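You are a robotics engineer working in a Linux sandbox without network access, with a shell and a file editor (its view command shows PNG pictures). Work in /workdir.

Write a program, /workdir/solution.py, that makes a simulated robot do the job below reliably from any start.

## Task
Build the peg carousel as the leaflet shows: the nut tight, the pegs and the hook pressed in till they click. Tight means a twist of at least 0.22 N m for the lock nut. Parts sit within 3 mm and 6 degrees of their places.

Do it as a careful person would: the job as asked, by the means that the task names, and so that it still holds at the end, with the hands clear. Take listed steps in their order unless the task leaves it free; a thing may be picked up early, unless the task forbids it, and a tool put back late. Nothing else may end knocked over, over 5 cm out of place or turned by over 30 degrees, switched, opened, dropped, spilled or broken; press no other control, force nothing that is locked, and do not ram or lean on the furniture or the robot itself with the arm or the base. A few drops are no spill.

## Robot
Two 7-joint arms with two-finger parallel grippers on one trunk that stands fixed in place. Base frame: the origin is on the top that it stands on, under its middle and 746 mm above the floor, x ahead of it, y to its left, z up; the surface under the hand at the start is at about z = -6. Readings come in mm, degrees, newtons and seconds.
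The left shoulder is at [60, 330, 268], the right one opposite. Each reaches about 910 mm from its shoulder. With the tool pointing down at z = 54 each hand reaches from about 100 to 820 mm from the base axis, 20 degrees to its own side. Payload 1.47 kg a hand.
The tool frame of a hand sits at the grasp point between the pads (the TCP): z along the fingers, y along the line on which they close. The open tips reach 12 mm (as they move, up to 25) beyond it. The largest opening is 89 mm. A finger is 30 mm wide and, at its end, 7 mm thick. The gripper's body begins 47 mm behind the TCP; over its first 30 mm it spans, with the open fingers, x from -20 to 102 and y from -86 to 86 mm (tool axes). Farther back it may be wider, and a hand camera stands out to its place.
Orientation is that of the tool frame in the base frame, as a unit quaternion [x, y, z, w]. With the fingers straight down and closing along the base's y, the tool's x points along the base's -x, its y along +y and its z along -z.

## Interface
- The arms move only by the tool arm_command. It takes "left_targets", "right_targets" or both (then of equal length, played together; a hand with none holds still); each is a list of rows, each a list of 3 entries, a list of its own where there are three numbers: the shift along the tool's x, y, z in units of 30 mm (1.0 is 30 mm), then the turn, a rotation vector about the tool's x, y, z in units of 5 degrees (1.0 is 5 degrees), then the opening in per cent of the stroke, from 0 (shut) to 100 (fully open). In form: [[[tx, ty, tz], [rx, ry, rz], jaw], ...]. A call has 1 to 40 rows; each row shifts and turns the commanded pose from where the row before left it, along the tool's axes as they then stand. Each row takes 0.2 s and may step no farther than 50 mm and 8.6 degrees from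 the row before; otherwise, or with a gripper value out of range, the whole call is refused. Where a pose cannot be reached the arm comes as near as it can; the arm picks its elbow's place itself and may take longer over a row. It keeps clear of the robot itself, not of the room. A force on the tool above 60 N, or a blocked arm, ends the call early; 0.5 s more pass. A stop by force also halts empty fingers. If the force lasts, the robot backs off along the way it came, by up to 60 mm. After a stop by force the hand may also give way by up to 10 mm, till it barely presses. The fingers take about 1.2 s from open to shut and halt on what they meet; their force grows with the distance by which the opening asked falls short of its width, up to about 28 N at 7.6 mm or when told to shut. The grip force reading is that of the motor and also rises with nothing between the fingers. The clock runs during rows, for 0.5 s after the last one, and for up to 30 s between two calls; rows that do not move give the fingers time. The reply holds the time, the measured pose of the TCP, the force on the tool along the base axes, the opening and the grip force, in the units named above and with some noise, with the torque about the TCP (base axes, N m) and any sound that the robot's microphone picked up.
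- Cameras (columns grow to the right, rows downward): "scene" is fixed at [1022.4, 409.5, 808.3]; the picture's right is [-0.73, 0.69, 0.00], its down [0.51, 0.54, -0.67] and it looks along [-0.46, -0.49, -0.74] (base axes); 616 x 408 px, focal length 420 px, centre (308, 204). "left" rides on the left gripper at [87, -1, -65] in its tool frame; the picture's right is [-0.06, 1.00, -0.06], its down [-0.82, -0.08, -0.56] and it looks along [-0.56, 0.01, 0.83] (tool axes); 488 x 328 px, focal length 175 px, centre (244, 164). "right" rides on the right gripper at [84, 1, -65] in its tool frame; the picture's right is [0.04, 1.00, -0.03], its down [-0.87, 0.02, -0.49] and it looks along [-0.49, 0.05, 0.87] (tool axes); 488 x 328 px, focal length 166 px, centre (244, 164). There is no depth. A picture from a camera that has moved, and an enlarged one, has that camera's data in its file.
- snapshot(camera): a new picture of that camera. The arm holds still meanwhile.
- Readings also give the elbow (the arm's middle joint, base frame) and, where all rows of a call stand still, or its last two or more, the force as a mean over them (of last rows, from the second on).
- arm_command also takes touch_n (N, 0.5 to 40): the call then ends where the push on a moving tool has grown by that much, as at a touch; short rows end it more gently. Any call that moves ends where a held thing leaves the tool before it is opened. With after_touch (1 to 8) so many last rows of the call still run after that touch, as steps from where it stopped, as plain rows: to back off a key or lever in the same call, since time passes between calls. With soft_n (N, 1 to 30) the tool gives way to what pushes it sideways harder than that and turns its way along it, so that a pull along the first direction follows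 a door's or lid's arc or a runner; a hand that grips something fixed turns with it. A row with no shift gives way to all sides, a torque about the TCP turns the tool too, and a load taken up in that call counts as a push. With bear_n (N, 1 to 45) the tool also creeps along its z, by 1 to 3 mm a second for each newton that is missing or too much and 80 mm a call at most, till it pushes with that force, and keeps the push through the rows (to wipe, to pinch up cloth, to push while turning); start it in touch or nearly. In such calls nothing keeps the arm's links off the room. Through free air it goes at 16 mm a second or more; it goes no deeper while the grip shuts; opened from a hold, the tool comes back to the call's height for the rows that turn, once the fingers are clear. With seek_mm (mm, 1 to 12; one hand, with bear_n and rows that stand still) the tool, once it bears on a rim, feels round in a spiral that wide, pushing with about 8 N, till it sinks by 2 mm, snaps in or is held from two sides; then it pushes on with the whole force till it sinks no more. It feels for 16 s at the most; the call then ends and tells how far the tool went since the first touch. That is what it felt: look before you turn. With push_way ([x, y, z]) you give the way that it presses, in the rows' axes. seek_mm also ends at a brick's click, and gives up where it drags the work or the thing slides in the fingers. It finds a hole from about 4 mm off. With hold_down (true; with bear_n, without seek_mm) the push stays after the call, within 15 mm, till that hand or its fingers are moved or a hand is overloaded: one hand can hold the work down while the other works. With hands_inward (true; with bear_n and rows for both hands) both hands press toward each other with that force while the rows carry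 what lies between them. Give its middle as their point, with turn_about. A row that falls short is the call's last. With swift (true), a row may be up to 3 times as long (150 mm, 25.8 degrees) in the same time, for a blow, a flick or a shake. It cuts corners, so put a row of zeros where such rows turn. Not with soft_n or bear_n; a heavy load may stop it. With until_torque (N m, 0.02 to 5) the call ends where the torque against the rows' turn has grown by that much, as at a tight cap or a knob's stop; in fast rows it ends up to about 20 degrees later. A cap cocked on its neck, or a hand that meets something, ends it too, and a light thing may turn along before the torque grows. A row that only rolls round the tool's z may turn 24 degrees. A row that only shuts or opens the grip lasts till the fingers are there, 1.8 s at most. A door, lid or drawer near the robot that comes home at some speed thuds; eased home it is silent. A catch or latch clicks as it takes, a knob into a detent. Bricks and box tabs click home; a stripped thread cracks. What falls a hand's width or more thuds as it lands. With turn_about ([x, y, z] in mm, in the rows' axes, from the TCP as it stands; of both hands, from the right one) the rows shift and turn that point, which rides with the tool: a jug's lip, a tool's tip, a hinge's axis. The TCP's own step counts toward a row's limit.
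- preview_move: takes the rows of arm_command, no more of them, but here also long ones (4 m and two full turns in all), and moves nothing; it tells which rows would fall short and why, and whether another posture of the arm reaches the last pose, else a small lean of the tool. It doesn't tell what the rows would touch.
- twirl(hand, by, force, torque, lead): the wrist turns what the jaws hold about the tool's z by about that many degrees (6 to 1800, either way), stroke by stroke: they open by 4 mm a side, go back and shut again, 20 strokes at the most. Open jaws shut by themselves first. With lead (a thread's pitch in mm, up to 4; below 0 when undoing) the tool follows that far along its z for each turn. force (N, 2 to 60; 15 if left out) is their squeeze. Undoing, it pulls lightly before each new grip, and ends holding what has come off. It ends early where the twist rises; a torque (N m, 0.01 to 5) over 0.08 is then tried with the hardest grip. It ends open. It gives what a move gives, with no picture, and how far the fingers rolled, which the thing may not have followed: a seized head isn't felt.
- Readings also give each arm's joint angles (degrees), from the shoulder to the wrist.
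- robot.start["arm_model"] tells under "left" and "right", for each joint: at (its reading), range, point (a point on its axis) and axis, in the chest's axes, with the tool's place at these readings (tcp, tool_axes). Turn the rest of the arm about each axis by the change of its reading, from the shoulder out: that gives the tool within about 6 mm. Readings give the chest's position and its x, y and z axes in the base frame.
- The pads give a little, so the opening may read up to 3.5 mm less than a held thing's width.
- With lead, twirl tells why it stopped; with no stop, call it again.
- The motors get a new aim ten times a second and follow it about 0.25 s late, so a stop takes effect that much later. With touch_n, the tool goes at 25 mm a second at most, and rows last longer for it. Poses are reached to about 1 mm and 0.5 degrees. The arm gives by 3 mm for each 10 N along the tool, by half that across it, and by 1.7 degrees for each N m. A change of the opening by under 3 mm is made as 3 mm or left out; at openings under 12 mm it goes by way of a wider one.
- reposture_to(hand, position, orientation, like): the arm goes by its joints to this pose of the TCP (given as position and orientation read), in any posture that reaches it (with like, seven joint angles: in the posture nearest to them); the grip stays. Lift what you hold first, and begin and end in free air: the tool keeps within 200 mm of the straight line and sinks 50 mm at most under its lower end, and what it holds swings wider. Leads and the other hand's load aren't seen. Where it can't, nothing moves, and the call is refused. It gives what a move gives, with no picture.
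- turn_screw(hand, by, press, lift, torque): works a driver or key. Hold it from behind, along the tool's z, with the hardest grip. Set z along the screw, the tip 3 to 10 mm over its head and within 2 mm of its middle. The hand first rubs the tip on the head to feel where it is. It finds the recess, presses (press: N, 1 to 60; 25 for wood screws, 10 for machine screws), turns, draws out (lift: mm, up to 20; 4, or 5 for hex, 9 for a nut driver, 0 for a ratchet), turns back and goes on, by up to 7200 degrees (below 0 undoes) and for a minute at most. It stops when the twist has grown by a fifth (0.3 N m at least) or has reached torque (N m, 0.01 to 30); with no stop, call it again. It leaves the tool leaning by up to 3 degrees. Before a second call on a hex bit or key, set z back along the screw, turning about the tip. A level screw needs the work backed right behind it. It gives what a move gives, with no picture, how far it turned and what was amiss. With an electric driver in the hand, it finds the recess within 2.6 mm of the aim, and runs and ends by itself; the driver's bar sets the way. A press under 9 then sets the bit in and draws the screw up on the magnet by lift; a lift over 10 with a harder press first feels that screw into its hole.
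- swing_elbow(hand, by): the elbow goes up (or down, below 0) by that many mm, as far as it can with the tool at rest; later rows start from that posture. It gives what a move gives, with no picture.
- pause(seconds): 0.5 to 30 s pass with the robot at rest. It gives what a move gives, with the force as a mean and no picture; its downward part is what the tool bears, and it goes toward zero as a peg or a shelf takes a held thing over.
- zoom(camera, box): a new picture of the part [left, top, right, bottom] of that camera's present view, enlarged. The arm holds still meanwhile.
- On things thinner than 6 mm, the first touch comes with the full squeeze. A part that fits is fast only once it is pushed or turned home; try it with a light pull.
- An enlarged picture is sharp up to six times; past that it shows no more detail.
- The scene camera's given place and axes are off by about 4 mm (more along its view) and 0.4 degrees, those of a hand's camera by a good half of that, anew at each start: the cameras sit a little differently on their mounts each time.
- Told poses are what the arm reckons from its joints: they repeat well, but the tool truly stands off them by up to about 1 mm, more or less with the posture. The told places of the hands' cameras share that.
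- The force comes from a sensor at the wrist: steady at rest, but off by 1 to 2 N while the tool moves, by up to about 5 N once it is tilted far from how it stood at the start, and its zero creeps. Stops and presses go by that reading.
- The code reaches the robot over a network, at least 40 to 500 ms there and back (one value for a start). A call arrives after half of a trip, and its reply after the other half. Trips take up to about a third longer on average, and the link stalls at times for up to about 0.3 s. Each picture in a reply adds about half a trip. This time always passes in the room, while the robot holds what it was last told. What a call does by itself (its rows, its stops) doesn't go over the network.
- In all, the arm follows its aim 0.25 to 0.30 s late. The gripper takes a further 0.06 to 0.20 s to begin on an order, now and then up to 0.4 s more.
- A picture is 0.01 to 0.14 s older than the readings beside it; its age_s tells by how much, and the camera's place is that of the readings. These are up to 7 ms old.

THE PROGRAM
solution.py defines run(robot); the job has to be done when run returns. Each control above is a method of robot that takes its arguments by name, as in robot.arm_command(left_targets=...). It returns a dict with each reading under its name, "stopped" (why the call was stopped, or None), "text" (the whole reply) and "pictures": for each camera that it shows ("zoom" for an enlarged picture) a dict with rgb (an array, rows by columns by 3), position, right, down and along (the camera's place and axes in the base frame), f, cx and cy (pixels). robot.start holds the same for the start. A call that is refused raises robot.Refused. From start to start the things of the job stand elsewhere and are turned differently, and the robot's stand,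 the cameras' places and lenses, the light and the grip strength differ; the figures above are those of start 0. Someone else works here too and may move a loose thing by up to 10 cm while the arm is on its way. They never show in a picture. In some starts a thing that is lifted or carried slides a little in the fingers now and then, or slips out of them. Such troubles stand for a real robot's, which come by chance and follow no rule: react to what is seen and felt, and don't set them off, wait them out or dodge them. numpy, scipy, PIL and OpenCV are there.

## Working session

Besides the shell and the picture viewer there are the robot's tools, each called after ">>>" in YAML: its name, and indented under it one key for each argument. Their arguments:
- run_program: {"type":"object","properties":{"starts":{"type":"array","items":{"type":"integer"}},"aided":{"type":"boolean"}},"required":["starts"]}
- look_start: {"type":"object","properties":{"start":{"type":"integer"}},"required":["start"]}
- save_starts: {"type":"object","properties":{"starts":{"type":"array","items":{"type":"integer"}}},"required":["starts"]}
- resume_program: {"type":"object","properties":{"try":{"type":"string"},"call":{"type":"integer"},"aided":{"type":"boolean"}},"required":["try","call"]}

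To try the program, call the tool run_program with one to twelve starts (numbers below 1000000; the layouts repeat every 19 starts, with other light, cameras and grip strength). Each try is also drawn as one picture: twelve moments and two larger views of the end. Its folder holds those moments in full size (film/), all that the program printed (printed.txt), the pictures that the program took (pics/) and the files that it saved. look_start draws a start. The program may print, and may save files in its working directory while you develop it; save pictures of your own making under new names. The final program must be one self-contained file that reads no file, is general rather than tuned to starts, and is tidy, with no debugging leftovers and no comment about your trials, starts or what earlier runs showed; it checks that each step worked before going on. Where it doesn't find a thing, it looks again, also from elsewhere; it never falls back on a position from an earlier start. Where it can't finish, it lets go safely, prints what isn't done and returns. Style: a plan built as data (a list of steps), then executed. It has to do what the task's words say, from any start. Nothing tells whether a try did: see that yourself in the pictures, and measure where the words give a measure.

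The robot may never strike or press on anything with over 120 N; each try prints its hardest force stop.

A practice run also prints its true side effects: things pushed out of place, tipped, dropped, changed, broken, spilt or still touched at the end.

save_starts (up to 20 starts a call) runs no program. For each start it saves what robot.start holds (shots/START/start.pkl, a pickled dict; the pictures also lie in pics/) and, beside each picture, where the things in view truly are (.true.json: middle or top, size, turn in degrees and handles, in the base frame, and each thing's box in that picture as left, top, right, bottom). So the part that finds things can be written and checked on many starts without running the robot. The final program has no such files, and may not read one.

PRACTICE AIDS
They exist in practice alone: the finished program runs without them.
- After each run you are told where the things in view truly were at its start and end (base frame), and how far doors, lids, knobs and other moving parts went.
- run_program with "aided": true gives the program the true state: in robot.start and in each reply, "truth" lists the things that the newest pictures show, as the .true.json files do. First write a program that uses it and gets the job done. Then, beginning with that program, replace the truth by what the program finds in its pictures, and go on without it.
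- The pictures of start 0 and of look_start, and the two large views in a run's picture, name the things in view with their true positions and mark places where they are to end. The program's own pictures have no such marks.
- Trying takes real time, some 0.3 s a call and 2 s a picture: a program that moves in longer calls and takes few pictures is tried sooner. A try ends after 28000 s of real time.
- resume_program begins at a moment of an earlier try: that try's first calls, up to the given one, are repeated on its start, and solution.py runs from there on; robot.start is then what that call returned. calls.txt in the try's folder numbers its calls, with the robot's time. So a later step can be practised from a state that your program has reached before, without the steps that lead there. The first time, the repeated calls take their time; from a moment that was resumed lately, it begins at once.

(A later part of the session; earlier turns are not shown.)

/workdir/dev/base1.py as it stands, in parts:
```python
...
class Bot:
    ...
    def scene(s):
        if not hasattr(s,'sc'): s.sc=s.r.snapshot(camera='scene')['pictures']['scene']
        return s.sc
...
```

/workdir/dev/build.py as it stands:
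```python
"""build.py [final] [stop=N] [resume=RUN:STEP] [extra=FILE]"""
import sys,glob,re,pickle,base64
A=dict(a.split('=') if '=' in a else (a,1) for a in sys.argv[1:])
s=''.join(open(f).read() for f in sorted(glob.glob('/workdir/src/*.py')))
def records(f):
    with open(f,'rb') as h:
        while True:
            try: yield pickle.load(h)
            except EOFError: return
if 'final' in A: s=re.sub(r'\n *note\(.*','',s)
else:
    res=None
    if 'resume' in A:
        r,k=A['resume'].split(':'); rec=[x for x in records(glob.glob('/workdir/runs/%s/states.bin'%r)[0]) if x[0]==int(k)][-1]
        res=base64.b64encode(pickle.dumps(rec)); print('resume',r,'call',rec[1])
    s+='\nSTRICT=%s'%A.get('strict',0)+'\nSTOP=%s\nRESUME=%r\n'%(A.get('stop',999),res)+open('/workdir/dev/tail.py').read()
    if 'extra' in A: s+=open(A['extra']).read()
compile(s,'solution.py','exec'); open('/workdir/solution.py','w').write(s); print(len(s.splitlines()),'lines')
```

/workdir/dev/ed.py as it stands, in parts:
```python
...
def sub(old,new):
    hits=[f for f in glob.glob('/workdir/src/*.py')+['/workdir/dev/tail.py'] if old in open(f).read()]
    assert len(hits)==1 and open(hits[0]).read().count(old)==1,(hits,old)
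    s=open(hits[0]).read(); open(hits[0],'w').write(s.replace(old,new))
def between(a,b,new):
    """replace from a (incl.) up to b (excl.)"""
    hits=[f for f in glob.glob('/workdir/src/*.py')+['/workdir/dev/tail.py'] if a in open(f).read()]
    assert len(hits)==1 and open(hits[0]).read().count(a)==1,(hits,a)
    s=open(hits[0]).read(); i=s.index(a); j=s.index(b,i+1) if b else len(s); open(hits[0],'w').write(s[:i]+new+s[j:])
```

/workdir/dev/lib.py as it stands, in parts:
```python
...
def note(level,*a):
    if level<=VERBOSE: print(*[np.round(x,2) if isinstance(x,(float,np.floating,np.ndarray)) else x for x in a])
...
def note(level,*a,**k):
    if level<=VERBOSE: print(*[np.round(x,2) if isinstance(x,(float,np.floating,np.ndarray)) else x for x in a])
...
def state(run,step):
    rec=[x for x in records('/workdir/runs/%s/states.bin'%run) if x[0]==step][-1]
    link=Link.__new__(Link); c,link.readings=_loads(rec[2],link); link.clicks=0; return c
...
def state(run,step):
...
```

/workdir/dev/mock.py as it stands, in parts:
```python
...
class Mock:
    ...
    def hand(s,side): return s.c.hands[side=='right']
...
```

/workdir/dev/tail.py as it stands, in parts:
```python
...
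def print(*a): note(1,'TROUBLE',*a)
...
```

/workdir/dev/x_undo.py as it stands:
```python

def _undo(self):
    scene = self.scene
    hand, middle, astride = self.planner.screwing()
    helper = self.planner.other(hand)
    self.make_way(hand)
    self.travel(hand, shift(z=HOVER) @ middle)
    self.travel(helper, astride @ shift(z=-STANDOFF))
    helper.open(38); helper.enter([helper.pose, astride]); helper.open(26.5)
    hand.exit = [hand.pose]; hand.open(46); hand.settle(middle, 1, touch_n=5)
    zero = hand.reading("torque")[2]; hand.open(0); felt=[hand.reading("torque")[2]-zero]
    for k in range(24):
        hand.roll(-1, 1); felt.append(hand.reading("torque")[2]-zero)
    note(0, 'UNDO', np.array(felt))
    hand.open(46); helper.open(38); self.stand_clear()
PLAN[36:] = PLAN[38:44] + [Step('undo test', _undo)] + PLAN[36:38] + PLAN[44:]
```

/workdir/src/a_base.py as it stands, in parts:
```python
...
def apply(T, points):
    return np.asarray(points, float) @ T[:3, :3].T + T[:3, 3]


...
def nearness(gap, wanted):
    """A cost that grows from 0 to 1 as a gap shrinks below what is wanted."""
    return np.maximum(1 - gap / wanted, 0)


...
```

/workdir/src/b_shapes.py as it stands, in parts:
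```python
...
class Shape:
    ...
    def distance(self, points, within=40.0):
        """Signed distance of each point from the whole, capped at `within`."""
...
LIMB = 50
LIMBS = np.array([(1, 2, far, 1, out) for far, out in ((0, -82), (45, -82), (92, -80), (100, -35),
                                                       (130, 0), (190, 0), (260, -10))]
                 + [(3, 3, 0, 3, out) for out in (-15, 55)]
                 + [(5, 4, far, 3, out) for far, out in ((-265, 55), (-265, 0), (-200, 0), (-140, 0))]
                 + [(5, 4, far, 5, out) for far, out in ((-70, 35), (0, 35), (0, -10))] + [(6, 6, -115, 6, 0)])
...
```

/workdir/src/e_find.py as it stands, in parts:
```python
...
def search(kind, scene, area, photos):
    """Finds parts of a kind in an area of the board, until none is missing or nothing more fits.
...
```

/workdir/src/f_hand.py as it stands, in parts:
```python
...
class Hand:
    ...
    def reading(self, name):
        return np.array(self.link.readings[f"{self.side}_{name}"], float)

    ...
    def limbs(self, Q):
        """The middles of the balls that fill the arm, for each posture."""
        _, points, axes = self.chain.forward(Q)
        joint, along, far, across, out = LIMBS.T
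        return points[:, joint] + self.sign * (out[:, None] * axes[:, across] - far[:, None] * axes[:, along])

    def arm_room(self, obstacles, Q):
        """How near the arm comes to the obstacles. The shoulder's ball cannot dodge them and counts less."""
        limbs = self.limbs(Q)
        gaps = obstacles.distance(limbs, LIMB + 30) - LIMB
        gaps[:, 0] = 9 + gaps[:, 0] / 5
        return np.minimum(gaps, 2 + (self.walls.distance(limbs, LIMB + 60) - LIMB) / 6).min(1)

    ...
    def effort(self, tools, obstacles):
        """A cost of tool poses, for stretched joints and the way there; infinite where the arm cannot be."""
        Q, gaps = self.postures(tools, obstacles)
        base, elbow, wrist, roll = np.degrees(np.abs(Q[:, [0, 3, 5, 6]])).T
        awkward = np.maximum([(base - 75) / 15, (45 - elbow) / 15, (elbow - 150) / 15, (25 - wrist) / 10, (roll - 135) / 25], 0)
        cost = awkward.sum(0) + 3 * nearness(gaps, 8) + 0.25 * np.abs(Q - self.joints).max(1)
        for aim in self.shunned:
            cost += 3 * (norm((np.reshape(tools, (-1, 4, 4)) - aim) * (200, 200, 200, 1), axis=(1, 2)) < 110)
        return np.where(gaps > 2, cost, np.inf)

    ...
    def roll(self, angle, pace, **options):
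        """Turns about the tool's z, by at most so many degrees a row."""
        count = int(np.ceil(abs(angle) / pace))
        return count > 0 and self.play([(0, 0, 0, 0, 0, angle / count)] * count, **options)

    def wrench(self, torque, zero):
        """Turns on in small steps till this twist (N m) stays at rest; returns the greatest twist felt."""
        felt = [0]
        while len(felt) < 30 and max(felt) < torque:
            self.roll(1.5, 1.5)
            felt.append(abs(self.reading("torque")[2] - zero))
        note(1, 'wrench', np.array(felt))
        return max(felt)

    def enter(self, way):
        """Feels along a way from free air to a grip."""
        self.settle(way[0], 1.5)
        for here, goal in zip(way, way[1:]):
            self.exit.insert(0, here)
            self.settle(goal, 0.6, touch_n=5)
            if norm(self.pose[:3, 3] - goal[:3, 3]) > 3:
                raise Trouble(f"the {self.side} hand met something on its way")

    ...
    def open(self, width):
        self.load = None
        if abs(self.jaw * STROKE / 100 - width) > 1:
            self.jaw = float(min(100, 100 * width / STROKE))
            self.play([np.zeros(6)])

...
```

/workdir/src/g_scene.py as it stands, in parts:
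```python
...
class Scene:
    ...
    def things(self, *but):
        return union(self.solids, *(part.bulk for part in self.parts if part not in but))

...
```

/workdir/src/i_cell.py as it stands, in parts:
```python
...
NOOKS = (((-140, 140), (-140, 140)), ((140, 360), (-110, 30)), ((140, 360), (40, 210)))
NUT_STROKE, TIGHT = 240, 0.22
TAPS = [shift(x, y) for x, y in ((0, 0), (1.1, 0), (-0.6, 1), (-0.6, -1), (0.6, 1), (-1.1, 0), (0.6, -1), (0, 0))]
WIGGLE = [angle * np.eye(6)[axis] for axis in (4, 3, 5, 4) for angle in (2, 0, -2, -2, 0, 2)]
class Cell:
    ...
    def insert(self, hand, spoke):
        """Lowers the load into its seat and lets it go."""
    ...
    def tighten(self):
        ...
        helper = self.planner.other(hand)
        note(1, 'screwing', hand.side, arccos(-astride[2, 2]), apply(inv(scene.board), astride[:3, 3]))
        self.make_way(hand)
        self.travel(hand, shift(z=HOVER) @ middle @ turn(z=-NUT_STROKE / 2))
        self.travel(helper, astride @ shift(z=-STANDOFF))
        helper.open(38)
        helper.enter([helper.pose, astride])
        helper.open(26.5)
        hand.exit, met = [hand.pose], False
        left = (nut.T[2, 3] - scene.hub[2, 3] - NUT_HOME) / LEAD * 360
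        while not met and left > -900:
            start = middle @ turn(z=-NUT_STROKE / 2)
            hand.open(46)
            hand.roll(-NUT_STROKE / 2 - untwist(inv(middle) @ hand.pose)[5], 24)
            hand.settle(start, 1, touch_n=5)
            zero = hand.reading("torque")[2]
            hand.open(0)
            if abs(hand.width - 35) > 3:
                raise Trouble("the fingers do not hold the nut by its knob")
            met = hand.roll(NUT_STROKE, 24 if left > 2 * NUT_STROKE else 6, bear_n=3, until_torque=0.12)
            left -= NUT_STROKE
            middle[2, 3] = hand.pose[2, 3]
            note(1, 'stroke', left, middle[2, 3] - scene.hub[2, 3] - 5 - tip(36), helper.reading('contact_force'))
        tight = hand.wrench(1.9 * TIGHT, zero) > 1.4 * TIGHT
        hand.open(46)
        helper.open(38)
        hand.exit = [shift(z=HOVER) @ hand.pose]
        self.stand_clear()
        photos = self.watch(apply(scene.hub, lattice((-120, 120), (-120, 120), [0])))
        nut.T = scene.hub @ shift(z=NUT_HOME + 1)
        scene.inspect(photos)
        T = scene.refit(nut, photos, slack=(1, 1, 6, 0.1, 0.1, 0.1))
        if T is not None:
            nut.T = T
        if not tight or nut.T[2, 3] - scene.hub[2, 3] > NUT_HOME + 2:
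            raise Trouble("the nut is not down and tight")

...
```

```bash
cd /workdir && cat dev/tail.py; sed -n 1,40p dev/lib.py
```

```text
# ---- development harness
import pickle, io, time, base64, zlib, traceback, builtins
_G=globals(); _S=dict(calls=0,t0=time.time(),cell=None,keeps=[],truth={},n=0)
_log=open('log.txt','w')
def _fmt(x):
    if isinstance(x,(float,np.floating)): return '%.2f'%x
    if isinstance(x,np.ndarray): return '['+' '.join('%.2f'%v if abs(v)<10 else '%.1f'%v for v in x.ravel())+']'
    return str(x)
class _P(pickle.Pickler):
    def persistent_id(s,o):
        if isinstance(o,Kind): return ('kind',KINDS.index(o))
        if isinstance(o,type) and _G.get(o.__name__) is o and o.__name__ not in ('Rotation','partial','product','islice'): return ('class',o.__name__)
        if isinstance(o,Link): return ('link',0)
        if isinstance(o,np.ndarray) and o.dtype==np.uint8 and o.ndim==3:
            if not s.pictures: return ('zeros',o.shape)
            return ('jpg',cv2.imencode('.jpg',o,[cv2.IMWRITE_JPEG_QUALITY,97,cv2.IMWRITE_JPEG_SAMPLING_FACTOR,cv2.IMWRITE_JPEG_SAMPLING_FACTOR_444])[1].tobytes())
        if isinstance(o,dict) and o and set(o)<={'blue','red','white','yellow','pale'}: return ('empty',0)
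class _U(pickle.Unpickler):
    def persistent_load(s,p):
        k,v=p
        return KINDS[v] if k=='kind' else _G[v] if k=='class' else s.link if k=='link' else np.zeros(v,np.uint8) if k=='zeros' else {} if k=='empty' else cv2.imdecode(np.frombuffer(v,np.uint8),1)
def _dumps(o,pictures=True):
    b=io.BytesIO(); p=_P(b); p.pictures=pictures; p.dump(o); return zlib.compress(b.getvalue(),1)
def _loads(b,link=None):
    u=_U(io.BytesIO(zlib.decompress(b))); u.link=link; return u.load()
def note(level,*a,keep=None,truth=None):
    if keep is not None:
        with open('keeps.bin','ab') as f: pickle.dump((a[0],_dumps(keep)),f)
        a+=('#%d'%_S['n'],); _S['n']+=1
    if truth is not None and _S['truth'] and truth.kind in (ARM,YELLOW,RED):
        c=apply(truth.T,(50,0,-3.5) if truth.kind is ARM else (0,0,-21))
        a+=('truth',min((np.array(t['centre'])-c for t in _S['truth']),key=norm))
    text=' '.join(map(_fmt,a))
    _log.write('%4d %4d %s%s\n'%(time.time()-_S['t0'],_S['calls'],'  '*level,text)); _log.flush()
    if level==0: builtins.print(text[:150])
def print(*a): note(1,'TROUBLE',*a)
_call=Link.call
def _logged(self,name,**k):
    _S['calls']+=1
    r=_call(self,name,**k)
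    if r.get('truth') and name=='zoom': _S['truth']=r['truth']
    if name!='zoom':
        h=k.get('hand') or ('left' if 'left_targets' in k else 'right')
        note(3,name[:6],h[0],len(k.get(h+'_targets',[])),{a:b for a,b in k.items() if a in('touch_n','bear_n','seek_mm','until_torque')} or '',np.array(r[h+'_position']),'F',np.array(r[h+'_contact_force']),'Tz',r[h+'_torque'][2],'w',r[h+'_gripper_width'],'J',np.int32(r[h+'_joint angles']).tolist(),(r['stopped'] or '')[:110],{a:b for a,b in r.items() if not a.startswith(('left','right','chest','stopped')) and a not in('text','pictures','truth','time')} or '')
    return r
Link.call=_logged
_attempt=attempt
def attempt(cell,step):
    i=PLAN.index(step)
    if i<_S.get('first',0): return True
    with open('states.bin','ab') as f: pickle.dump((i,_S['calls'],_dumps((cell,{k:v for k,v in cell.link.readings.items() if k!='pictures'}),False)),f)
    if i>=STOP: return True
    note(1,'==== STEP',i,step.name,'t',cell.link.readings['time'])
    try: ok=_attempt(cell,step)
    except Exception: ok=False; note(1,traceback.format_exc()); builtins.print(i,traceback.format_exc()[-150:])
    if not ok: note(0,'FAILED',i)
    return ok or (i>11 and not STRICT)
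_run=run; _Cell=Cell
def run(robot):
    if RESUME:
        _S['first'],_S['calls'],b=pickle.loads(base64.b64decode(RESUME))
        cell=_loads(b,Link(robot))[0]
        Cell.__init__=lambda self,robot: self.__dict__.update(cell.__dict__)
    try: _run(robot)
    except Exception: note(1,traceback.format_exc()); builtins.print(traceback.format_exc()[-700:])
    builtins.print('end',int(time.time()-_S['t0']),'s',_S['calls'],'calls')
import glob,pickle,sys,time,os,traceback
for _f in sorted(glob.glob('/workdir/src/*.py')): exec(compile(open(_f).read(),_f,'exec'))
from PIL import Image
VERBOSE=0
def note(level,*a):
    if level<=VERBOSE: print(*[np.round(x,2) if isinstance(x,(float,np.floating,np.ndarray)) else x for x in a])
np.set_printoptions(suppress=True,linewidth=170,precision=2)
DATA={int(f.split('start')[1].split('/')[0]):f for f in sorted(glob.glob('/workdir/runs/01[234]_*/data.pkl'))}
def save(ims,f,cols,scale=1):
    w=max(i.shape[1] for i in ims);h=max(i.shape[0] for i in ims)
    M=np.zeros((h*((len(ims)+cols-1)//cols),w*cols,3),np.uint8)
    for i,m in enumerate(ims): M[h*(i//cols):h*(i//cols)+m.shape[0],w*(i%cols):w*(i%cols)+m.shape[1]]=m
    if scale!=1: M=cv2.resize(M,None,fx=scale,fy=scale,interpolation=cv2.INTER_AREA if scale<1 else cv2.INTER_CUBIC)
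    Image.fromarray(M).save('/workdir/tmp/'+f)
def draw(im,ph,shape,col=(0,255,0),k=1):
    for c in ph.project(shape.corners): cv2.polylines(im,[np.int32(cv2.convexHull(np.float32((c+.5)*k-.5))*8)],True,col,1,cv2.LINE_AA,3)
    return im
def stitch(tiles,fix=np.eye(4),base=np.zeros(3),**kw):
    p=tiles[0]; t=[q['rgb'] for q in tiles]
    rgb=np.vstack([np.hstack(t[:2]),np.hstack(t[2:])]) if len(t)==4 else t[0]
    return Photo(rgb,p['f'],(p['cx'],p['cy']),pose(base)@camera_pose(p)@fix,**kw)
def load(st):
    d=pickle.load(open(DATA[st],'rb')); x,W=pickle.load(open('/workdir/tmp/cal.pkl','rb'))[st]
    B=pose(x[:3])@turn(z=x[3]); P={'left':[],'right':[],'cal':[]}
    for o in d['out']:
        if o[0] in('survey','cal'):
            h=int(o[1]=='right'); scr=union(JIG.at(B),union(PALM[:3],fingers(STROKE)).at(o[2]))
            P[o[1] if o[0]=='survey' else 'cal'].append(stitch(o[3],twist(x[4+6*h:10+6*h]),x[16+3*h:19+3*h],white=W[h],screens=scr))
        if o[0]=='scene': P['scene']=stitch(o[3])
    for h in('left','right'):
        def seen(pts):
            pts=apply(B,pts); return np.concatenate([sample(ph.rgb,[ph.project(pts)])[0][ph.sees(pts)] for ph in P[h]])
        m=np.median(seen([(x,y,MAT_TOP) for x in range(-300,301,10) for y in range(-120,121,20)]),0)
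        for q in P[h]: q.white=np.float32(q.white[1]*m/m[1]*[1.045,1,0.95])
        w=np.percentile(tint(np.log(seen([(x,y,TABLE_TOP) for x in range(-380,381,10) for y in (-175,-155)])/q.white+.05),'yellow'),70)
        for q in P[h]: q.wood=w
    return B,P,d
def ortho(ph,T,x0,x1,y0,y1,s,grid=0,img=None):
    X,Y=np.meshgrid(np.arange(x0,x1,1/s),np.arange(y1,y0,-1/s))
    im=sample(ph.rgb if img is None else img,ph.project(apply(T,np.stack([X,Y,0*X],-1)))); ov=im.copy()
```

```bash
cd /workdir && sed -n 40,80p dev/lib.py; sed -n 95,124p src/b_shapes.py; grep -n "def find_leaflet" -B22 -A28 src/e_find.py src/c_photo.py | cut -d- -f3- | cut -c1-170
cat > tmp/ln1.py <<'E'
import sys; sys.path.insert(0,'dev')
from lib import *
for run,step,pairs in (('031_start136',7,[([45, 5, 9, 124, -17, 79, 88],[32, -27, -1, 156, 2, 55, -150]),([32, -27, -1, 156, 2, 55, -150],[-4, -13, -2, 123, 26, 74, -104]),([-13, 51, 3, 62, 44, 121, 31],[-15, 17, 1, 73, 35, 105, 68]),([20, 27, 0, 93, -19, 83, -33],[-14, 17, 1, 123, 46, 59, 46])]),('031_start138',9,[([22, 67, -8, 51, 99, 80, -60],[25, 74, -7, 40, 99, 75, -56])])):
    c=state(run,step); h=c.hands[0]; f=c.scene.furniture[0]
    print(run,'leaflet corners',f.corners.round().tolist())
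    for a,b in pairs:
        Q=np.radians(np.linspace(a,b,7)); L=h.limbs(Q); d=f.distance(L,300)-LIMB
        print(d.min(1).round(),d.argmin(1),h.arm_room(c.scene.things(),Q).round(1), 'forearm',d[:,9:].min(1).round(),d[:,9:].argmin(1)+9,'walls',(h.walls.distance(L,300)-LIMB).min(1).round(),(h.walls.distance(L,300)).argmin(1))
        print(apply(inv(c.scene.board),L[[0,3,6]][:,[9,10,14]]).round().tolist())
E
export OMP_NUM_THREADS=1 OPENBLAS_NUM_THREADS=1; python tmp/ln1.py
```

```text
    im=sample(ph.rgb if img is None else img,ph.project(apply(T,np.stack([X,Y,0*X],-1)))); ov=im.copy()
    if grid:
        for v in range(int(np.ceil(x0/grid))*grid,int(x1),grid): u=int(round((v-x0)*s)); cv2.line(ov,(u,0),(u,len(X)),(0,255,0),1); cv2.putText(im,str(v),(u+1,12),0,.35,(255,0,255),1)
        for v in range(int(np.ceil(y0/grid))*grid,int(y1),grid): u=int(round((y1-v)*s)); cv2.line(ov,(0,u),(X.shape[1],u),(0,255,0),1); cv2.putText(im,str(v),(1,u-2),0,.35,(255,0,255),1)
    return cv2.addWeighted(im,.75,ov,.25,0)
def closeup(ph,kind,T,size=110,px=380,score=False):
    c=apply(T,kind.middle); k=px/size/ph.scale(c); u=ph.project(c); M=np.array([[k,0,px/2-k*u[0]],[0,k,px/2-k*u[1]]])
    im=cv2.warpAffine(np.uint8(np.dstack([ph.score(kind.colour)*255]*3)) if score else ph.rgb,M,(px,px),flags=cv2.INTER_CUBIC)
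    pts,n=silhouette(kind.shape,1.7,T,ph)
    if len(pts):
        off,dep=find_edges(ph.layers(kind.colour),ph.project(pts),n,1.5*ph.scale(c))
        for p,o,e in zip(ph.project(pts)*k+M[:,2],off/ph.scale(c),dep): cv2.circle(im,np.int32(p*8),6,(0,255,0) if e>.25 and abs(o)<1.2 else (255,0,255),-1,cv2.LINE_AA,3)
    return im
_t=open('/workdir/dev/tail.py').read(); import io,zlib; _G=globals()
exec(_t[_t.index('class _P'):_t.index('def note')])
def note(level,*a,**k):
    if level<=VERBOSE: print(*[np.round(x,2) if isinstance(x,(float,np.floating,np.ndarray)) else x for x in a])
def records(f):
    with open(f,'rb') as h:
        while True:
            try: yield pickle.load(h)
            except EOFError: return
def state(run,step):
    rec=[x for x in records('/workdir/runs/%s/states.bin'%run) if x[0]==step][-1]
    link=Link.__new__(Link); c,link.readings=_loads(rec[2],link); link.clicks=0; return c
def kept(run,n): return _loads(next(islice(records('/workdir/runs/%s/keeps.bin'%run),n,None))[1])
def put(c,h,T):
    Q,ok=h.chain.solve(T); assert ok[0]
    c.link.readings.update({h.side+'_position':T[:3,3],h.side+'_orientation':Rotation.from_matrix(T[:3,:3]).as_quat(),h.side+'_joint angles':np.degrees(Q[0])})
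def failed(name):
    link=Link.__new__(Link); c,link.readings=_loads(open('/workdir/tmp/fail%s.bin'%name,'rb').read(),link); link.clicks=0; return c
def latest(st,step=3):
    rs=[r for r in sorted(glob.glob('/workdir/runs/*_start*/states.bin')) if int(r.split('_start')[1].split('/')[0])%19==st and any(x[0]==step for x in records(r))]
    return rs[-1].split('/')[-2] if rs else None
def refurnish(c,run): c.scene.furniture=[Shape(*x) for x in pickle.load(open('/workdir/tmp/fur%d.pkl'%(int(run.split('start')[1])%19),'rb'))]
_kept=kept
@lru_cache(None)
def woods(run):
    W={}
    for k in (0,1):
        _,photos,sc=_kept(run,k)
    chord = np.tan(np.pi / count)
    piece = box((-z[1], -z[0]), outer * chord, (inner, outer), (1, inner / outer)).at(turn(y=90))
    return union(*(piece.at(turn(z=360 * k / count)) for k in range(count)))


def wire(radius, path):
    """A round wire along (x, z) points."""
    path = np.array(path, float)
    return union(*(disc(radius, (-0.5, norm(b - a) + 0.5)).at(shift(a[0], 0, a[1]) @ turn(y=heading((b - a)[::-1])))
                   for a, b in zip(path, path[1:])))


def both_sides(shape):
    return union(shape, shape.at(turn(z=180)))


NOTHING = box(0, 0, 0)[:0]

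# The jig, in the board's frame: origin on the hub's top, x toward the peg rack, y toward the robot.
MAT_TOP, TABLE_TOP, TABLE_EDGE, STUD_TOP = -60.0, -72.0, -192.0, 32.5
SOCKET_RADIUS, SOCKET_HALF = 24.0, 5.3
GROUND = union(box(900, 900, (-200, TABLE_TOP)), box(330, 135, (-200, MAT_TOP)))
BEYOND = union(box((585, 999), 999, 999), box((-999, -720), 999, 999))   # the room past the table's ends
JIG = union(
    ring(89, 95, (MAT_TOP, 0), 20), disc(40, (MAT_TOP, -8)), disc(36, (-8, 0)),
    disc(8, (0, 7.5)), disc(4, (0, 20)), disc(3, (0, STUD_TOP)),
    box((-308, -284), 120, (MAT_TOP, -42)), box((-208, -198), 120, (MAT_TOP, -42)),
    box((174, 322), (-54, 124), (-8, 0)), box((174, 180), (-54, 124), (MAT_TOP, 0)),
    box((316, 322), (-54, 124), (MAT_TOP, 0)), disc(3, (MAT_TOP, -48)).at(shift(272, -112)))


    T, met = fit_edges(outline, [photo.layers(kind.colour) for photo in photos], pivot, photos, slack, reaches)
    return T @ inner, met


def shown(photos, colour, points):
    """How much of the colour the photos show at those of the points that they see."""
    values = np.concatenate([photo.at(photo.score(colour), points) for photo in photos])
    return values.mean() if len(values) else 0.0


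def learn_palette(board, photos):
    """A camera's white, by the grey mat, and the chroma that the wooden table has for it."""
    def colours(points):
        return np.concatenate([photo.at(photo.rgb, points) for photo in photos])

    grey = np.median(colours(apply(board, lattice(range(-300, 301, 10), range(-120, 121, 20), [MAT_TOP]))), 0)
    white = np.float32(photos[0].white[1] * grey / grey[1] * (1.045, 1, 0.95))
    table = colours(apply(board, lattice(range(-380, 381, 10), (-175, -155), [TABLE_TOP])))
    return white, np.median(chroma(table / white), 0)


src/e_find.py:48:def find_leaflet(board, photos):
    """The leaflet's stand: a white sheet that rises from the table behind the board."""
    across = np.linspace(-200, 200, 12)
    inside = [(x, 0, 10) for x in across] + [(x, 0, z) for x in (-200, 200) for z in (30, 60, 90, 120)]
    outside = [(x, -10, -6) for x in across] + [(x, 0, z) for x in (-225, 225) for z in (10, 20, 30, 40)]
    places = np.array([board @ shift(x, y, TABLE_TOP) for x in range(-160, 161, 8) for y in range(136, 250, 4)])
    places = np.concatenate([places @ turn(z=yaw) for yaw in range(-16, 17, 2)])
    score = 0
    for probes, sign in ((inside, 1), (outside, -1)):
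        points = apply(LEAFLET_LEAN, probes) @ places[:, :3, :3].transpose(0, 2, 1) + places[:, None, :3, 3]
        score += sign * sum(sample(photo.score("white"), photo.project(points)).mean(1) for photo in photos)
    outline = partial(silhouette, box(210, (0, 3), (0, 297)).at(LEAFLET_LEAN), 8)
    return LEAFLET.at(fit_edges(outline, [photo.layers("white") for photo in photos], places[score.argmax()], photos,
                                (5, 5, 0.01, 0.01, 0.01, 2), (9, 9, 6, 3))[0])


def glimpse_leaflet(board, picture):
    """The leaflet's stand, roughly, from the fixed camera's picture."""
    photo = Photo(picture["rgb"], picture["f"], (picture["cx"], picture["cy"]), camera_pose(picture))
    sheet = apply(board @ shift(0, 185, TABLE_TOP) @ LEAFLET_LEAN, lattice(range(-120, 121, 8), [0], range(40, 200, 8)))
    photo.white = np.float32(np.percentile(photo.at(photo.rgb, sheet), 70, axis=0))
    return find_leaflet(board, [photo])


def find_cloth(board, photos):
    """Boxes round wide things whose colour is much warmer than the table's."""
    grid = lattice(range(-630, 540, 6), range(-190, 320, 6), [-45])
    points, edge = apply(board, grid), apply(board, lattice(range(-380, 381, 10), (-175, -155), [TABLE_TOP]))
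    votes = np.zeros(len(grid))
031_start136 leaflet corners [[[241.0, 158.0, -12.0], [241.0, 158.0, -12.0], [241.0, 158.0, -12.0], [241.0, 158.0, -12.0], [241.0, 158.0, -12.0], [241.0, 158.0, -12.0], [345.0, -258.0, -12.0], [345.0, -258.0, -12.0], [345.0, -258.0, -12.0], [345.0, -258.0, -12.0], [345.0, -258.0, -12.0], [345.0, -258.0, -12.0], [358.0, -254.0, -4.0], [358.0, -254.0, -4.0], [358.0, -254.0, -4.0], [358.0, -254.0, -4.0], [358.0, -254.0, -4.0], [358.0, -254.0, -4.0], [255.0, 161.0, -4.0], [255.0, 161.0, -4.0], [255.0, 161.0, -4.0], [255.0, 161.0, -4.0], [255.0, 161.0, -4.0], [255.0, 161.0, -4.0], [88.0, 119.0, 263.0], [88.0, 119.0, 263.0], [88.0, 119.0, 263.0], [88.0, 119.0, 263.0], [88.0, 119.0, 263.0], [88.0, 119.0, 263.0], [191.0, -296.0, 263.0], [191.0, -296.0, 263.0], [191.0, -296.0, 263.0], [191.0, -296.0, 263.0], [191.0, -296.0, 263.0], [191.0, -296.0, 263.0], [205.0, -293.0, 271.0], [205.0, -293.0, 271.0], [205.0, -293.0, 271.0], [205.0, -293.0, 271.0], [205.0, -293.0, 271.0], [205.0, -293.0, 271.0], [101.0, 123.0, 271.0], [101.0, 123.0, 271.0], [101.0, 123.0, 271.0], [101.0, 123.0, 271.0], [101.0, 123.0, 271.0], [101.0, 123.0, 271.0]], [[106.0, 110.0, -6.0], [106.0, 110.0, -6.0], [106.0, 110.0, -6.0], [106.0, 110.0, -6.0], [106.0, 110.0, -6.0], [106.0, 110.0, -6.0], [203.0, -279.0, -6.0], [203.0, -279.0, -6.0], [203.0, -279.0, -6.0], [203.0, -279.0, -6.0], [203.0, -279.0, -6.0], [203.0, -279.0, -6.0], [290.0, -257.0, -6.0], [290.0, -257.0, -6.0], [290.0, -257.0, -6.0], [290.0, -257.0, -6.0], [290.0, -257.0, -6.0], [290.0, -257.0, -6.0], [194.0, 131.0, -6.0], [194.0, 131.0, -6.0], [194.0, 131.0, -6.0], [194.0, 131.0, -6.0], [194.0, 131.0, -6.0], [194.0, 131.0, -6.0], [106.0, 110.0, 94.0], [106.0, 110.0, 94.0], [106.0, 110.0, 94.0], [106.0, 110.0, 94.0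], [106.0, 110.0, 94.0], [106.0, 110.0, 94.0], [203.0, -279.0, 94.0], [203.0, -279.0, 94.0], [203.0, -279.0, 94.0], [203.0, -279.0, 94.0], [203.0, -279.0, 94.0], [203.0, -279.0, 94.0], [290.0, -257.0, 94.0], [290.0, -257.0, 94.0], [290.0, -257.0, 94.0], [290.0, -257.0, 94.0], [290.0, -257.0, 94.0], [290.0, -257.0, 94.0], [194.0, 131.0, 94.0], [194.0, 131.0, 94.0], [194.0, 131.0, 94.0], [194.0, 131.0, 94.0], [194.0, 131.0, 94.0], [194.0, 131.0, 94.0]]]
[125. 122. 119. 116. 114. 111. 108.] [0 0 0 0 0 0 0] [12.  12.  12.  12.   9.3  5.8  2.6] forearm [147. 158. 166. 170. 171. 167. 163.] [15 15 15 15 15 15 15] walls [111. 102.  88.  66.  44.  23.   4.] [4 5 5 8 8 8 8]
[[[296.0, 244.0, 501.0], [270.0, 292.0, 501.0], [98.0, 164.0, 342.0]], [[385.0, 278.0, 512.0], [350.0, 320.0, 511.0], [213.0, 158.0, 349.0]], [[463.0, 331.0, 498.0], [420.0, 365.0, 499.0], [318.0, 184.0, 331.0]]]
[108. 101.  95.  90.  85.  82.  80.] [0 0 0 0 0 0 0] [2.6 4.3 5.8 7.1 8.2 9.  9.4] forearm [163. 203. 243. 250. 250. 250. 250.] [15 15 15  9  9  9  9] walls [ 4. 14. 23. 31. 37. 42. 45.] [8 8 8 8 8 8 8]
[[[463.0, 331.0, 498.0], [420.0, 365.0, 499.0], [318.0, 184.0, 331.0]], [[468.0, 313.0, 525.0], [416.0, 332.0, 525.0], [368.0, 108.0, 387.0]], [[488.0, 298.0, 546.0], [433.0, 300.0, 546.0], [456.0, 55.0, 441.0]]]
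[79. 79. 79. 79. 79. 79. 79.] [0 0 0 0 0 0 0] [5.1 5.  5.  5.  5.2 5.4 5.3] forearm [250. 250. 250. 250. 250. 250. 250.] [9 9 9 9 9 9 9] walls [19. 18. 18. 18. 19. 20. 20.] [ 9  9  9  9  9  9 14]
[[[516.0, 26.0, 385.0], [462.0, 23.0, 387.0], [495.0, -210.0, 261.0]], [[517.0, 91.0, 475.0], [462.0, 87.0, 477.0], [508.0, -165.0, 401.0]], [[513.0, 179.0, 545.0], [458.0, 172.0, 545.0], [515.0, -88.0, 525.0]]]
[88. 86. 84. 83. 81. 79. 79.] [1 1 1 0 0 0 0] [12.  12.  12.  12.  12.   9.8  5.1] forearm [250. 250. 250. 250. 250. 250. 250.] [9 9 9 9 9 9 9] walls [130. 117.  97.  78.  62.  47.  19.] [ 4  8  8  8  8  8 16]
[[[348.0, 106.0, 468.0], [300.0, 131.0, 468.0], [220.0, -92.0, 345.0]], [[436.0, 111.0, 464.0], [382.0, 122.0, 464.0], [376.0, -79.0, 287.0]], [[511.0, 146.0, 457.0], [457.0, 141.0, 458.0], [494.0, -8.0, 238.0]]]
031_start138 leaflet corners [[[313.0, 223.0, -13.0], [313.0, 223.0, -13.0], [313.0, 223.0, -13.0], [313.0, 223.0, -13.0], [313.0, 223.0, -13.0], [313.0, 223.0, -13.0], [336.0, -204.0, -13.0], [336.0, -204.0, -13.0], [336.0, -204.0, -13.0], [336.0, -204.0, -13.0], [336.0, -204.0, -13.0], [336.0, -204.0, -13.0], [350.0, -203.0, -5.0], [350.0, -203.0, -5.0], [350.0, -203.0, -5.0], [350.0, -203.0, -5.0], [350.0, -203.0, -5.0], [350.0, -203.0, -5.0], [327.0, 224.0, -5.0], [327.0, 224.0, -5.0], [327.0, 224.0, -5.0], [327.0, 224.0, -5.0], [327.0, 224.0, -5.0], [327.0, 224.0, -5.0], [155.0, 215.0, 261.0], [155.0, 215.0, 261.0], [155.0, 215.0, 261.0], [155.0, 215.0, 261.0], [155.0, 215.0, 261.0], [155.0, 215.0, 261.0], [178.0, -213.0, 261.0], [178.0, -213.0, 261.0], [178.0, -213.0, 261.0], [178.0, -213.0, 261.0], [178.0, -213.0, 261.0], [178.0, -213.0, 261.0], [192.0, -212.0, 269.0], [192.0, -212.0, 269.0], [192.0, -212.0, 269.0], [192.0, -212.0, 269.0], [192.0, -212.0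, 269.0], [192.0, -212.0, 269.0], [169.0, 216.0, 269.0], [169.0, 216.0, 269.0], [169.0, 216.0, 269.0], [169.0, 216.0, 269.0], [169.0, 216.0, 269.0], [169.0, 216.0, 269.0]], [[172.0, 202.0, -8.0], [172.0, 202.0, -8.0], [172.0, 202.0, -8.0], [172.0, 202.0, -8.0], [172.0, 202.0, -8.0], [172.0, 202.0, -8.0], [193.0, -198.0, -8.0], [193.0, -198.0, -8.0], [193.0, -198.0, -8.0], [193.0, -198.0, -8.0], [193.0, -198.0, -8.0], [193.0, -198.0, -8.0], [283.0, -193.0, -8.0], [283.0, -193.0, -8.0], [283.0, -193.0, -8.0], [283.0, -193.0, -8.0], [283.0, -193.0, -8.0], [283.0, -193.0, -8.0], [261.0, 207.0, -8.0], [261.0, 207.0, -8.0], [261.0, 207.0, -8.0], [261.0, 207.0, -8.0], [261.0, 207.0, -8.0], [261.0, 207.0, -8.0], [172.0, 202.0, 92.0], [172.0, 202.0, 92.0], [172.0, 202.0, 92.0], [172.0, 202.0, 92.0], [172.0, 202.0, 92.0], [172.0, 202.0, 92.0], [193.0, -198.0, 92.0], [193.0, -198.0, 92.0], [193.0, -198.0, 92.0], [193.0, -198.0, 92.0], [193.0, -198.0, 92.0], [193.0, -198.0, 92.0], [283.0, -193.0, 92.0], [283.0, -193.0, 92.0], [283.0, -193.0, 92.0], [283.0, -193.0, 92.0], [283.0, -193.0, 92.0], [283.0, -193.0, 92.0], [261.0, 207.0, 92.0], [261.0, 207.0, 92.0], [261.0, 207.0, 92.0], [261.0, 207.0, 92.0], [261.0, 207.0, 92.0], [261.0, 207.0, 92.0]]]
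[14. 13. 12. 11. 10.  9.  8.] [2 2 2 2 2 2 2] [12.  12.  11.6 10.7  9.8  9.1  8.4] forearm [223. 220. 217. 213. 210. 206. 202.] [10 10 10 10 10 10 10] walls [173. 174. 176. 177. 178. 180. 181.] [4 4 4 4 4 4 4]
[[[302.0, 53.0, 310.0], [251.0, 74.0, 303.0], [181.0, -133.0, 149.0]], [[289.0, 55.0, 295.0], [239.0, 77.0, 289.0], [158.0, -131.0, 142.0]], [[277.0, 57.0, 281.0], [228.0, 82.0, 274.0], [135.0, -127.0, 135.0]]]
```

```bash
cd /workdir && cat > tmp/ln2.py <<'E'
import sys,re; sys.path.insert(0,'dev')
from lib import *
rows=[]; rows2=[]
for f in sorted(glob.glob('runs/0[23]*_*/log.txt')):
    run=f.split('/')[1]
    try: c=state(run,3)
    except Exception: continue
    for hi,s in enumerate('lr'):
        ev=[(int(m[1]),m[2],eval(m[3]),m[4]) for m in (re.search(r'(\d+) +(repost|arm_co) %s .*J (\[.*?\])(.*)'%s,l) for l in open(f)) if m and int(m[1])>30]
        if not ev: continue
        h=c.hands[hi]; J=np.radians([e[2] for e in ev]); J=J+np.sign(J)*np.radians(.5)
        Q=np.linspace(np.r_[J[:1],J[:-1]],J,5).transpose(1,0,2)
        L0=h.limbs(Q.reshape(-1,7)); L=apply(inv(c.scene.board),L0).reshape(len(ev),-1,3)
        if hi==0:
            d=norm(L-np.stack([595+0*L[...,0],L[...,1].clip(-173,330),477+0*L[...,0]],-1),axis=2)
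            for k in np.argsort(d.min(1))[:6]: rows.append((d[k].min(),run,ev[k][0],d[k].argmin()%len(LIMBS),L[k,d[k].argmin()].round(),re.findall(r'(\w+ leant|blocked)',ev[k][3])))
        d=c.scene.furniture[0].distance(L0,200).reshape(len(ev),-1)-LIMB
        d.reshape(len(ev),5,-1)[:,:,0]+=35
        for k in np.argsort(d.min(1))[:2]: rows2.append((d[k].min(),run,s,ev[k][0],d[k].argmin()%len(LIMBS),ev[k][2][:4],re.findall(r'(\w+ leant|blocked)',ev[k][3])))
for r in sorted(rows,key=lambda r:r[0])[:26]: print('%.0f'%r[0],*r[1:])
print()
for r in sorted(rows2,key=lambda r:r[0])[:30]: print('%.0f'%r[0],*r[1:])
E
export OMP_NUM_THREADS=1 OPENBLAS_NUM_THREADS=1; time python tmp/ln2.py
```

```text
65 031_start131 691 14 [537. -30. 449.] []
65 029_start114 480 14 [530.   4. 469.] []
66 027_start92 352 14 [537. -38. 444.] []
73 020_start42 614 14 [ 522. -123.  467.] []
74 020_start48 474 16 [527. -74. 448.] []
75 031_start138 656 14 [521. -90. 464.] []
75 027_start71 45 16 [535. -48. 432.] []
76 031_start136 485 9 [519.  89. 472.] ['forearm leant']
77 029_start117 371 9 [519. 169. 472.] []
77 029_start118 662 14 [ 519. -127.  464.] []
77 020_start43 580 14 [520. -86. 459.] []
78 027_start92 353 14 [526.  24. 514.] []
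78 031_start137 653 14 [ 517. -127.  468.] []
80 031_start131 692 14 [527.  -5. 518.] []
80 020_start41 436 9 [515. 165. 471.] []
81 029_start117 370 9 [517. 132. 453.] []
82 031_start136 513 9 [514. 143. 466.] []
84 029_start117 372 9 [514. 288. 499.] []
85 031_start136 512 9 [514. 130. 450.] []
86 020_start41 435 9 [513. 129. 451.] []
86 020_start41 429 9 [511. 147. 459.] []
86 020_start41 428 9 [511. 147. 459.] []
86 020_start41 431 9 [511. 147. 459.] []
86 031_start136 507 9 [512. 144. 454.] []
86 031_start136 506 9 [512. 144. 454.] ['forearm leant']
86 031_start136 509 9 [512. 144. 454.] []

-16 029_start106 r 59 1 [-55, 33, 1, 62] []
-11 029_start106 r 60 1 [-50, 22, 1, 89] []
-10 025_start68 r 244 1 [-16, 26, -20, 107] []
-10 025_start68 r 242 1 [-17, 34, -18, 107] []
-7 020_start40 l 1222 2 [-29, 28, 1, 64] ['arm leant']
-7 020_start40 l 1217 2 [-26, 63, 89, 85] ['arm leant']
-5 029_start102 l 224 2 [-22, 31, 2, 62] ['arm leant']
-5 029_start102 l 223 2 [-19, 63, -16, 44] ['blocked', 'arm leant']
1 020_start51 l 847 1 [-19, 12, -2, 89] []
1 020_start51 l 846 1 [11, 53, 8, 66] []
2 027_start93 r 413 1 [-15, 18, 0, 83] []
2 027_start93 r 412 1 [-10, 44, 3, 81] []
3 029_start116 l 535 14 [-34, 11, 2, 139] []
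3 029_start116 l 536 14 [-33, 2, 0, 138] []
4 029_start101 l 265 14 [33, 28, 6, 127] []
4 029_start101 l 266 14 [36, 32, 9, 119] []
5 027_start83 l 341 4 [23, 62, 0, 41] []
5 027_start83 l 340 4 [23, 65, 0, 46] []
6 027_start92 l 351 2 [-10, 62, 2, 55] []
6 027_start92 l 352 2 [-10, 9, 0, 84] []
6 025_start46 l 423 4 [24, 59, 10, 47] []
6 025_start46 l 419 4 [24, 62, 10, 49] []
7 020_start47 l 249 3 [12, 59, 3, 58] []
7 020_start47 l 250 3 [12, 58, 3, 59] []
7 020_start44 l 266 14 [53, 29, 4, 110] []
7 020_start44 l 263 14 [51, 20, 3, 122] []
7 020_start55 r 1031 1 [-2, 48, -19, 73] []
7 020_start55 r 1032 1 [2, 46, -17, 82] []
7 020_start43 l 456 16 [67, 52, -8, 82] []
7 020_start43 l 457 16 [66, 45, -6, 84] []
real	0m2.477s
user	0m2.259s
sys	0m0.137s
```

```bash
cd /workdir && cat dev/ed.py; cat dev/mock.py | tail -30; ls runs | grep -E "^0(27|29|31)" | tr '\n' ' '
```

```text
import glob
def sub(old,new):
    hits=[f for f in glob.glob('/workdir/src/*.py')+['/workdir/dev/tail.py'] if old in open(f).read()]
    assert len(hits)==1 and open(hits[0]).read().count(old)==1,(hits,old)
    s=open(hits[0]).read(); open(hits[0],'w').write(s.replace(old,new))
def between(a,b,new):
    """replace from a (incl.) up to b (excl.)"""
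    hits=[f for f in glob.glob('/workdir/src/*.py')+['/workdir/dev/tail.py'] if a in open(f).read()]
    assert len(hits)==1 and open(hits[0]).read().count(a)==1,(hits,a)
    s=open(hits[0]).read(); i=s.index(a); j=s.index(b,i+1) if b else len(s); open(hits[0],'w').write(s[:i]+new+s[j:])
Cell.survey=lambda *a: None
_r=Cell.rake
def rake(self,part,hand,way,reach):
    _p=Cell.put_down; Cell.put_down=lambda *a: None
    try: _r(self,part,hand,way,reach)
    finally: Cell.put_down=_p
    d=(way[4]-way[3])[:3,3]; part.T=pose(d*(1-5/norm(d)))@part.T
Cell.rake=rake
def tighten(self): self.planner.screwing(); self.scene.built[NUT,0].T=self.scene.hub@shift(z=NUT_HOME); self.stand_clear()
PLAN[:]=[Step(p.name,tighten) if p.action is Cell.tighten else p for p in PLAN]
def latest(st,step=3):
    rs=[r for r in sorted(glob.glob('/workdir/runs/*_start*/states.bin')) if int(r.split('_start')[1].split('/')[0])%19==st and any(x[0]==step for x in records(r))]
    return rs[-1].split('/')[-2] if rs else None
if __name__=='__main__':
  for a in sys.argv[1:] or map(str,range(19)):
    run=a if '_' in a else latest(int(a))
    if not run: continue
    c=state(run,3) if '_' in a else fresh(int(a)); m=Mock(c); c.expected=20
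    if a=='6': q=max((q for q in c.scene.loose if q.kind is RED and not q.racked),key=lambda q:q.middle[1]); q.T=c.scene.board@shift(242,-42,-50)@turn(z=202)@turn(y=87)
    out=[]; t0=time.time(); lib.print=lambda t: out.append(t.replace('set in ','').replace('the ','').replace(' peg',''))
    if os.environ.get('V'): lib.VERBOSE=1; lib.print=print
    for step in PLAN[3:]:
        b=lib._dumps((c,c.link.readings),False)
        try: ok=attempt(c,step)
        except KeyError: continue
        if not ok:
            kind=step.arguments[0] if step.arguments else None; c0=lib._loads(b,c.link)[0]
            out.append('FAIL '+str([apply(inv(c.scene.board),q.middle).round().tolist() for q in c0.scene.loose if q.kind is kind])); open('/workdir/tmp/fail%s_%d.bin'%(a,PLAN.index(step)),'wb').write(b)
            if sum('FAIL' in o for o in out)>2: break
    print(run,'%.0fs'%(time.time()-t0),m.n,' | '.join(dict.fromkeys(out)),flush=True)
027_start58 027_start59 027_start63 027_start71 027_start75 027_start83 027_start86 027_start88 027_start92 027_start93 029_start101 029_start102 029_start106 029_start110 029_start111 029_start113 029_start114 029_start116 029_start117 029_start118 031_start129 031_start130 031_start131 031_start132 031_start133 031_start134 031_start135 031_start136 031_start137 031_start138 
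```

```bash
cd /workdir && cat > tmp/e1.py <<'E'
import sys; sys.path.insert(0,'dev')
from ed import *
sub('''        hand.exit, met = [hand.pose], False
''','''        hand.exit, felt = [hand.pose], [0]
''')
sub("while not met and left > -900:","while max(felt) < TWIST and len(felt) < 4 and left > -1400:")
sub('''            met = hand.roll(NUT_STROKE, 24 if left > 2 * NUT_STROKE else 6, bear_n=3, until_torque=0.12)
''','''            if hand.roll(NUT_STROKE, 24 if left > 2 * NUT_STROKE else 6, bear_n=3, until_torque=0.12):
                felt.append(hand.wrench(TWIST, zero))
''')
sub('''        tight = hand.wrench(1.9 * TIGHT, zero) > 1.4 * TIGHT
''','')
sub("if not tight or nut.T","if max(felt) < 1.15 * TIGHT or nut.T")
sub("NUT_STROKE, TIGHT = 240, 0.22\n","NUT_STROKE = 240\nTIGHT, TWIST = 0.22, 0.4   # the least twist for the nut, and the one aimed at (N m)\n")
between('''        """Turns on in small steps till this twist''','''
    def enter(''','''        """Turns on in small steps till this twist (N m) lasts for two of them; returns the greatest twist that did."""
        felt = [0, 0]
        while len(felt) < 30 and min(felt[-2:]) < torque:
            self.roll(1.5, 1.5)
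            felt.append(abs(self.reading("torque")[2] - zero))
        note(1, 'wrench', np.array(felt))
        return max(map(min, felt, felt[1:]))
''')
sub("for out in (-15, 55)]","for out in (-15, 72)]")
sub("((-265, 55), (-265, 0)","((-265, 72), (-265, 0)")
between('''        base, elbow, wrist, roll = np.degrees''','''        for aim in self.shunned''','''        base, shoulder, _, elbow, _, wrist, roll = np.degrees(np.abs(Q)).T
        stretch = [base - 75, shoulder - 62, 45 - elbow, elbow - 150, 1.5 * (25 - wrist), 0.6 * (roll - 135)]
        cost = np.maximum(stretch, 0).sum(0) / 15 + 3 * nearness(gaps, 8) + 0.25 * np.abs(Q - self.joints).max(1)
''')
E
python tmp/e1.py; export OMP_NUM_THREADS=1 OPENBLAS_NUM_THREADS=1; timeout 570 python dev/mock.py 031_start136 029_start117 031_start138 031_start131 029_start114 027_start92 031_start137 029_start102 2>&1 | cut -c1-420
```

```text
031_start136 63s 481 red 1: red has to be taken anew | red 6: a hook lay in way of red
029_start117 59s 482 red 1: red has to be taken anew | red 6: a hook lay in way of red
031_start138 88s 486 arm 6: arm had to be raked out first | yellow 6: a red lay in way of yellow
031_start131 210s 515 free what lies under rack: a yellow lay in way of yellow | free what lies under rack: yellow had to be raked out first | yellow 6: a hook lay in way of yellow
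029_start114 46s 470 arm 3: arm has to be taken anew | yellow 2: yellow has to be taken anew
027_start92 47s 463 
031_start137 56s 474 yellow 1: yellow has to be taken anew | red 2: red has to be taken anew
```

```bash
cd /workdir && sed 's/^PLAN\[36:\].*/PLAN[12:] = [Step("undo test", _undo)] + PLAN[44:]/' dev/x_undo.py > dev/x_undo2.py && python dev/build.py extra=dev/x_undo2.py && export OMP_NUM_THREADS=1 OPENBLAS_NUM_THREADS=1 && (nohup python dev/mock.py 029_start102 031_start129 031_start130 031_start132 031_start133 031_start134 031_start135 029_start101 029_start106 029_start110 029_start111 027_start83 027_start86 027_start88 027_start71 027_start63 020_start46 020_start47 020_start51 > tmp/mock.out 2>&1 &)
```

```text
2286 lines
```

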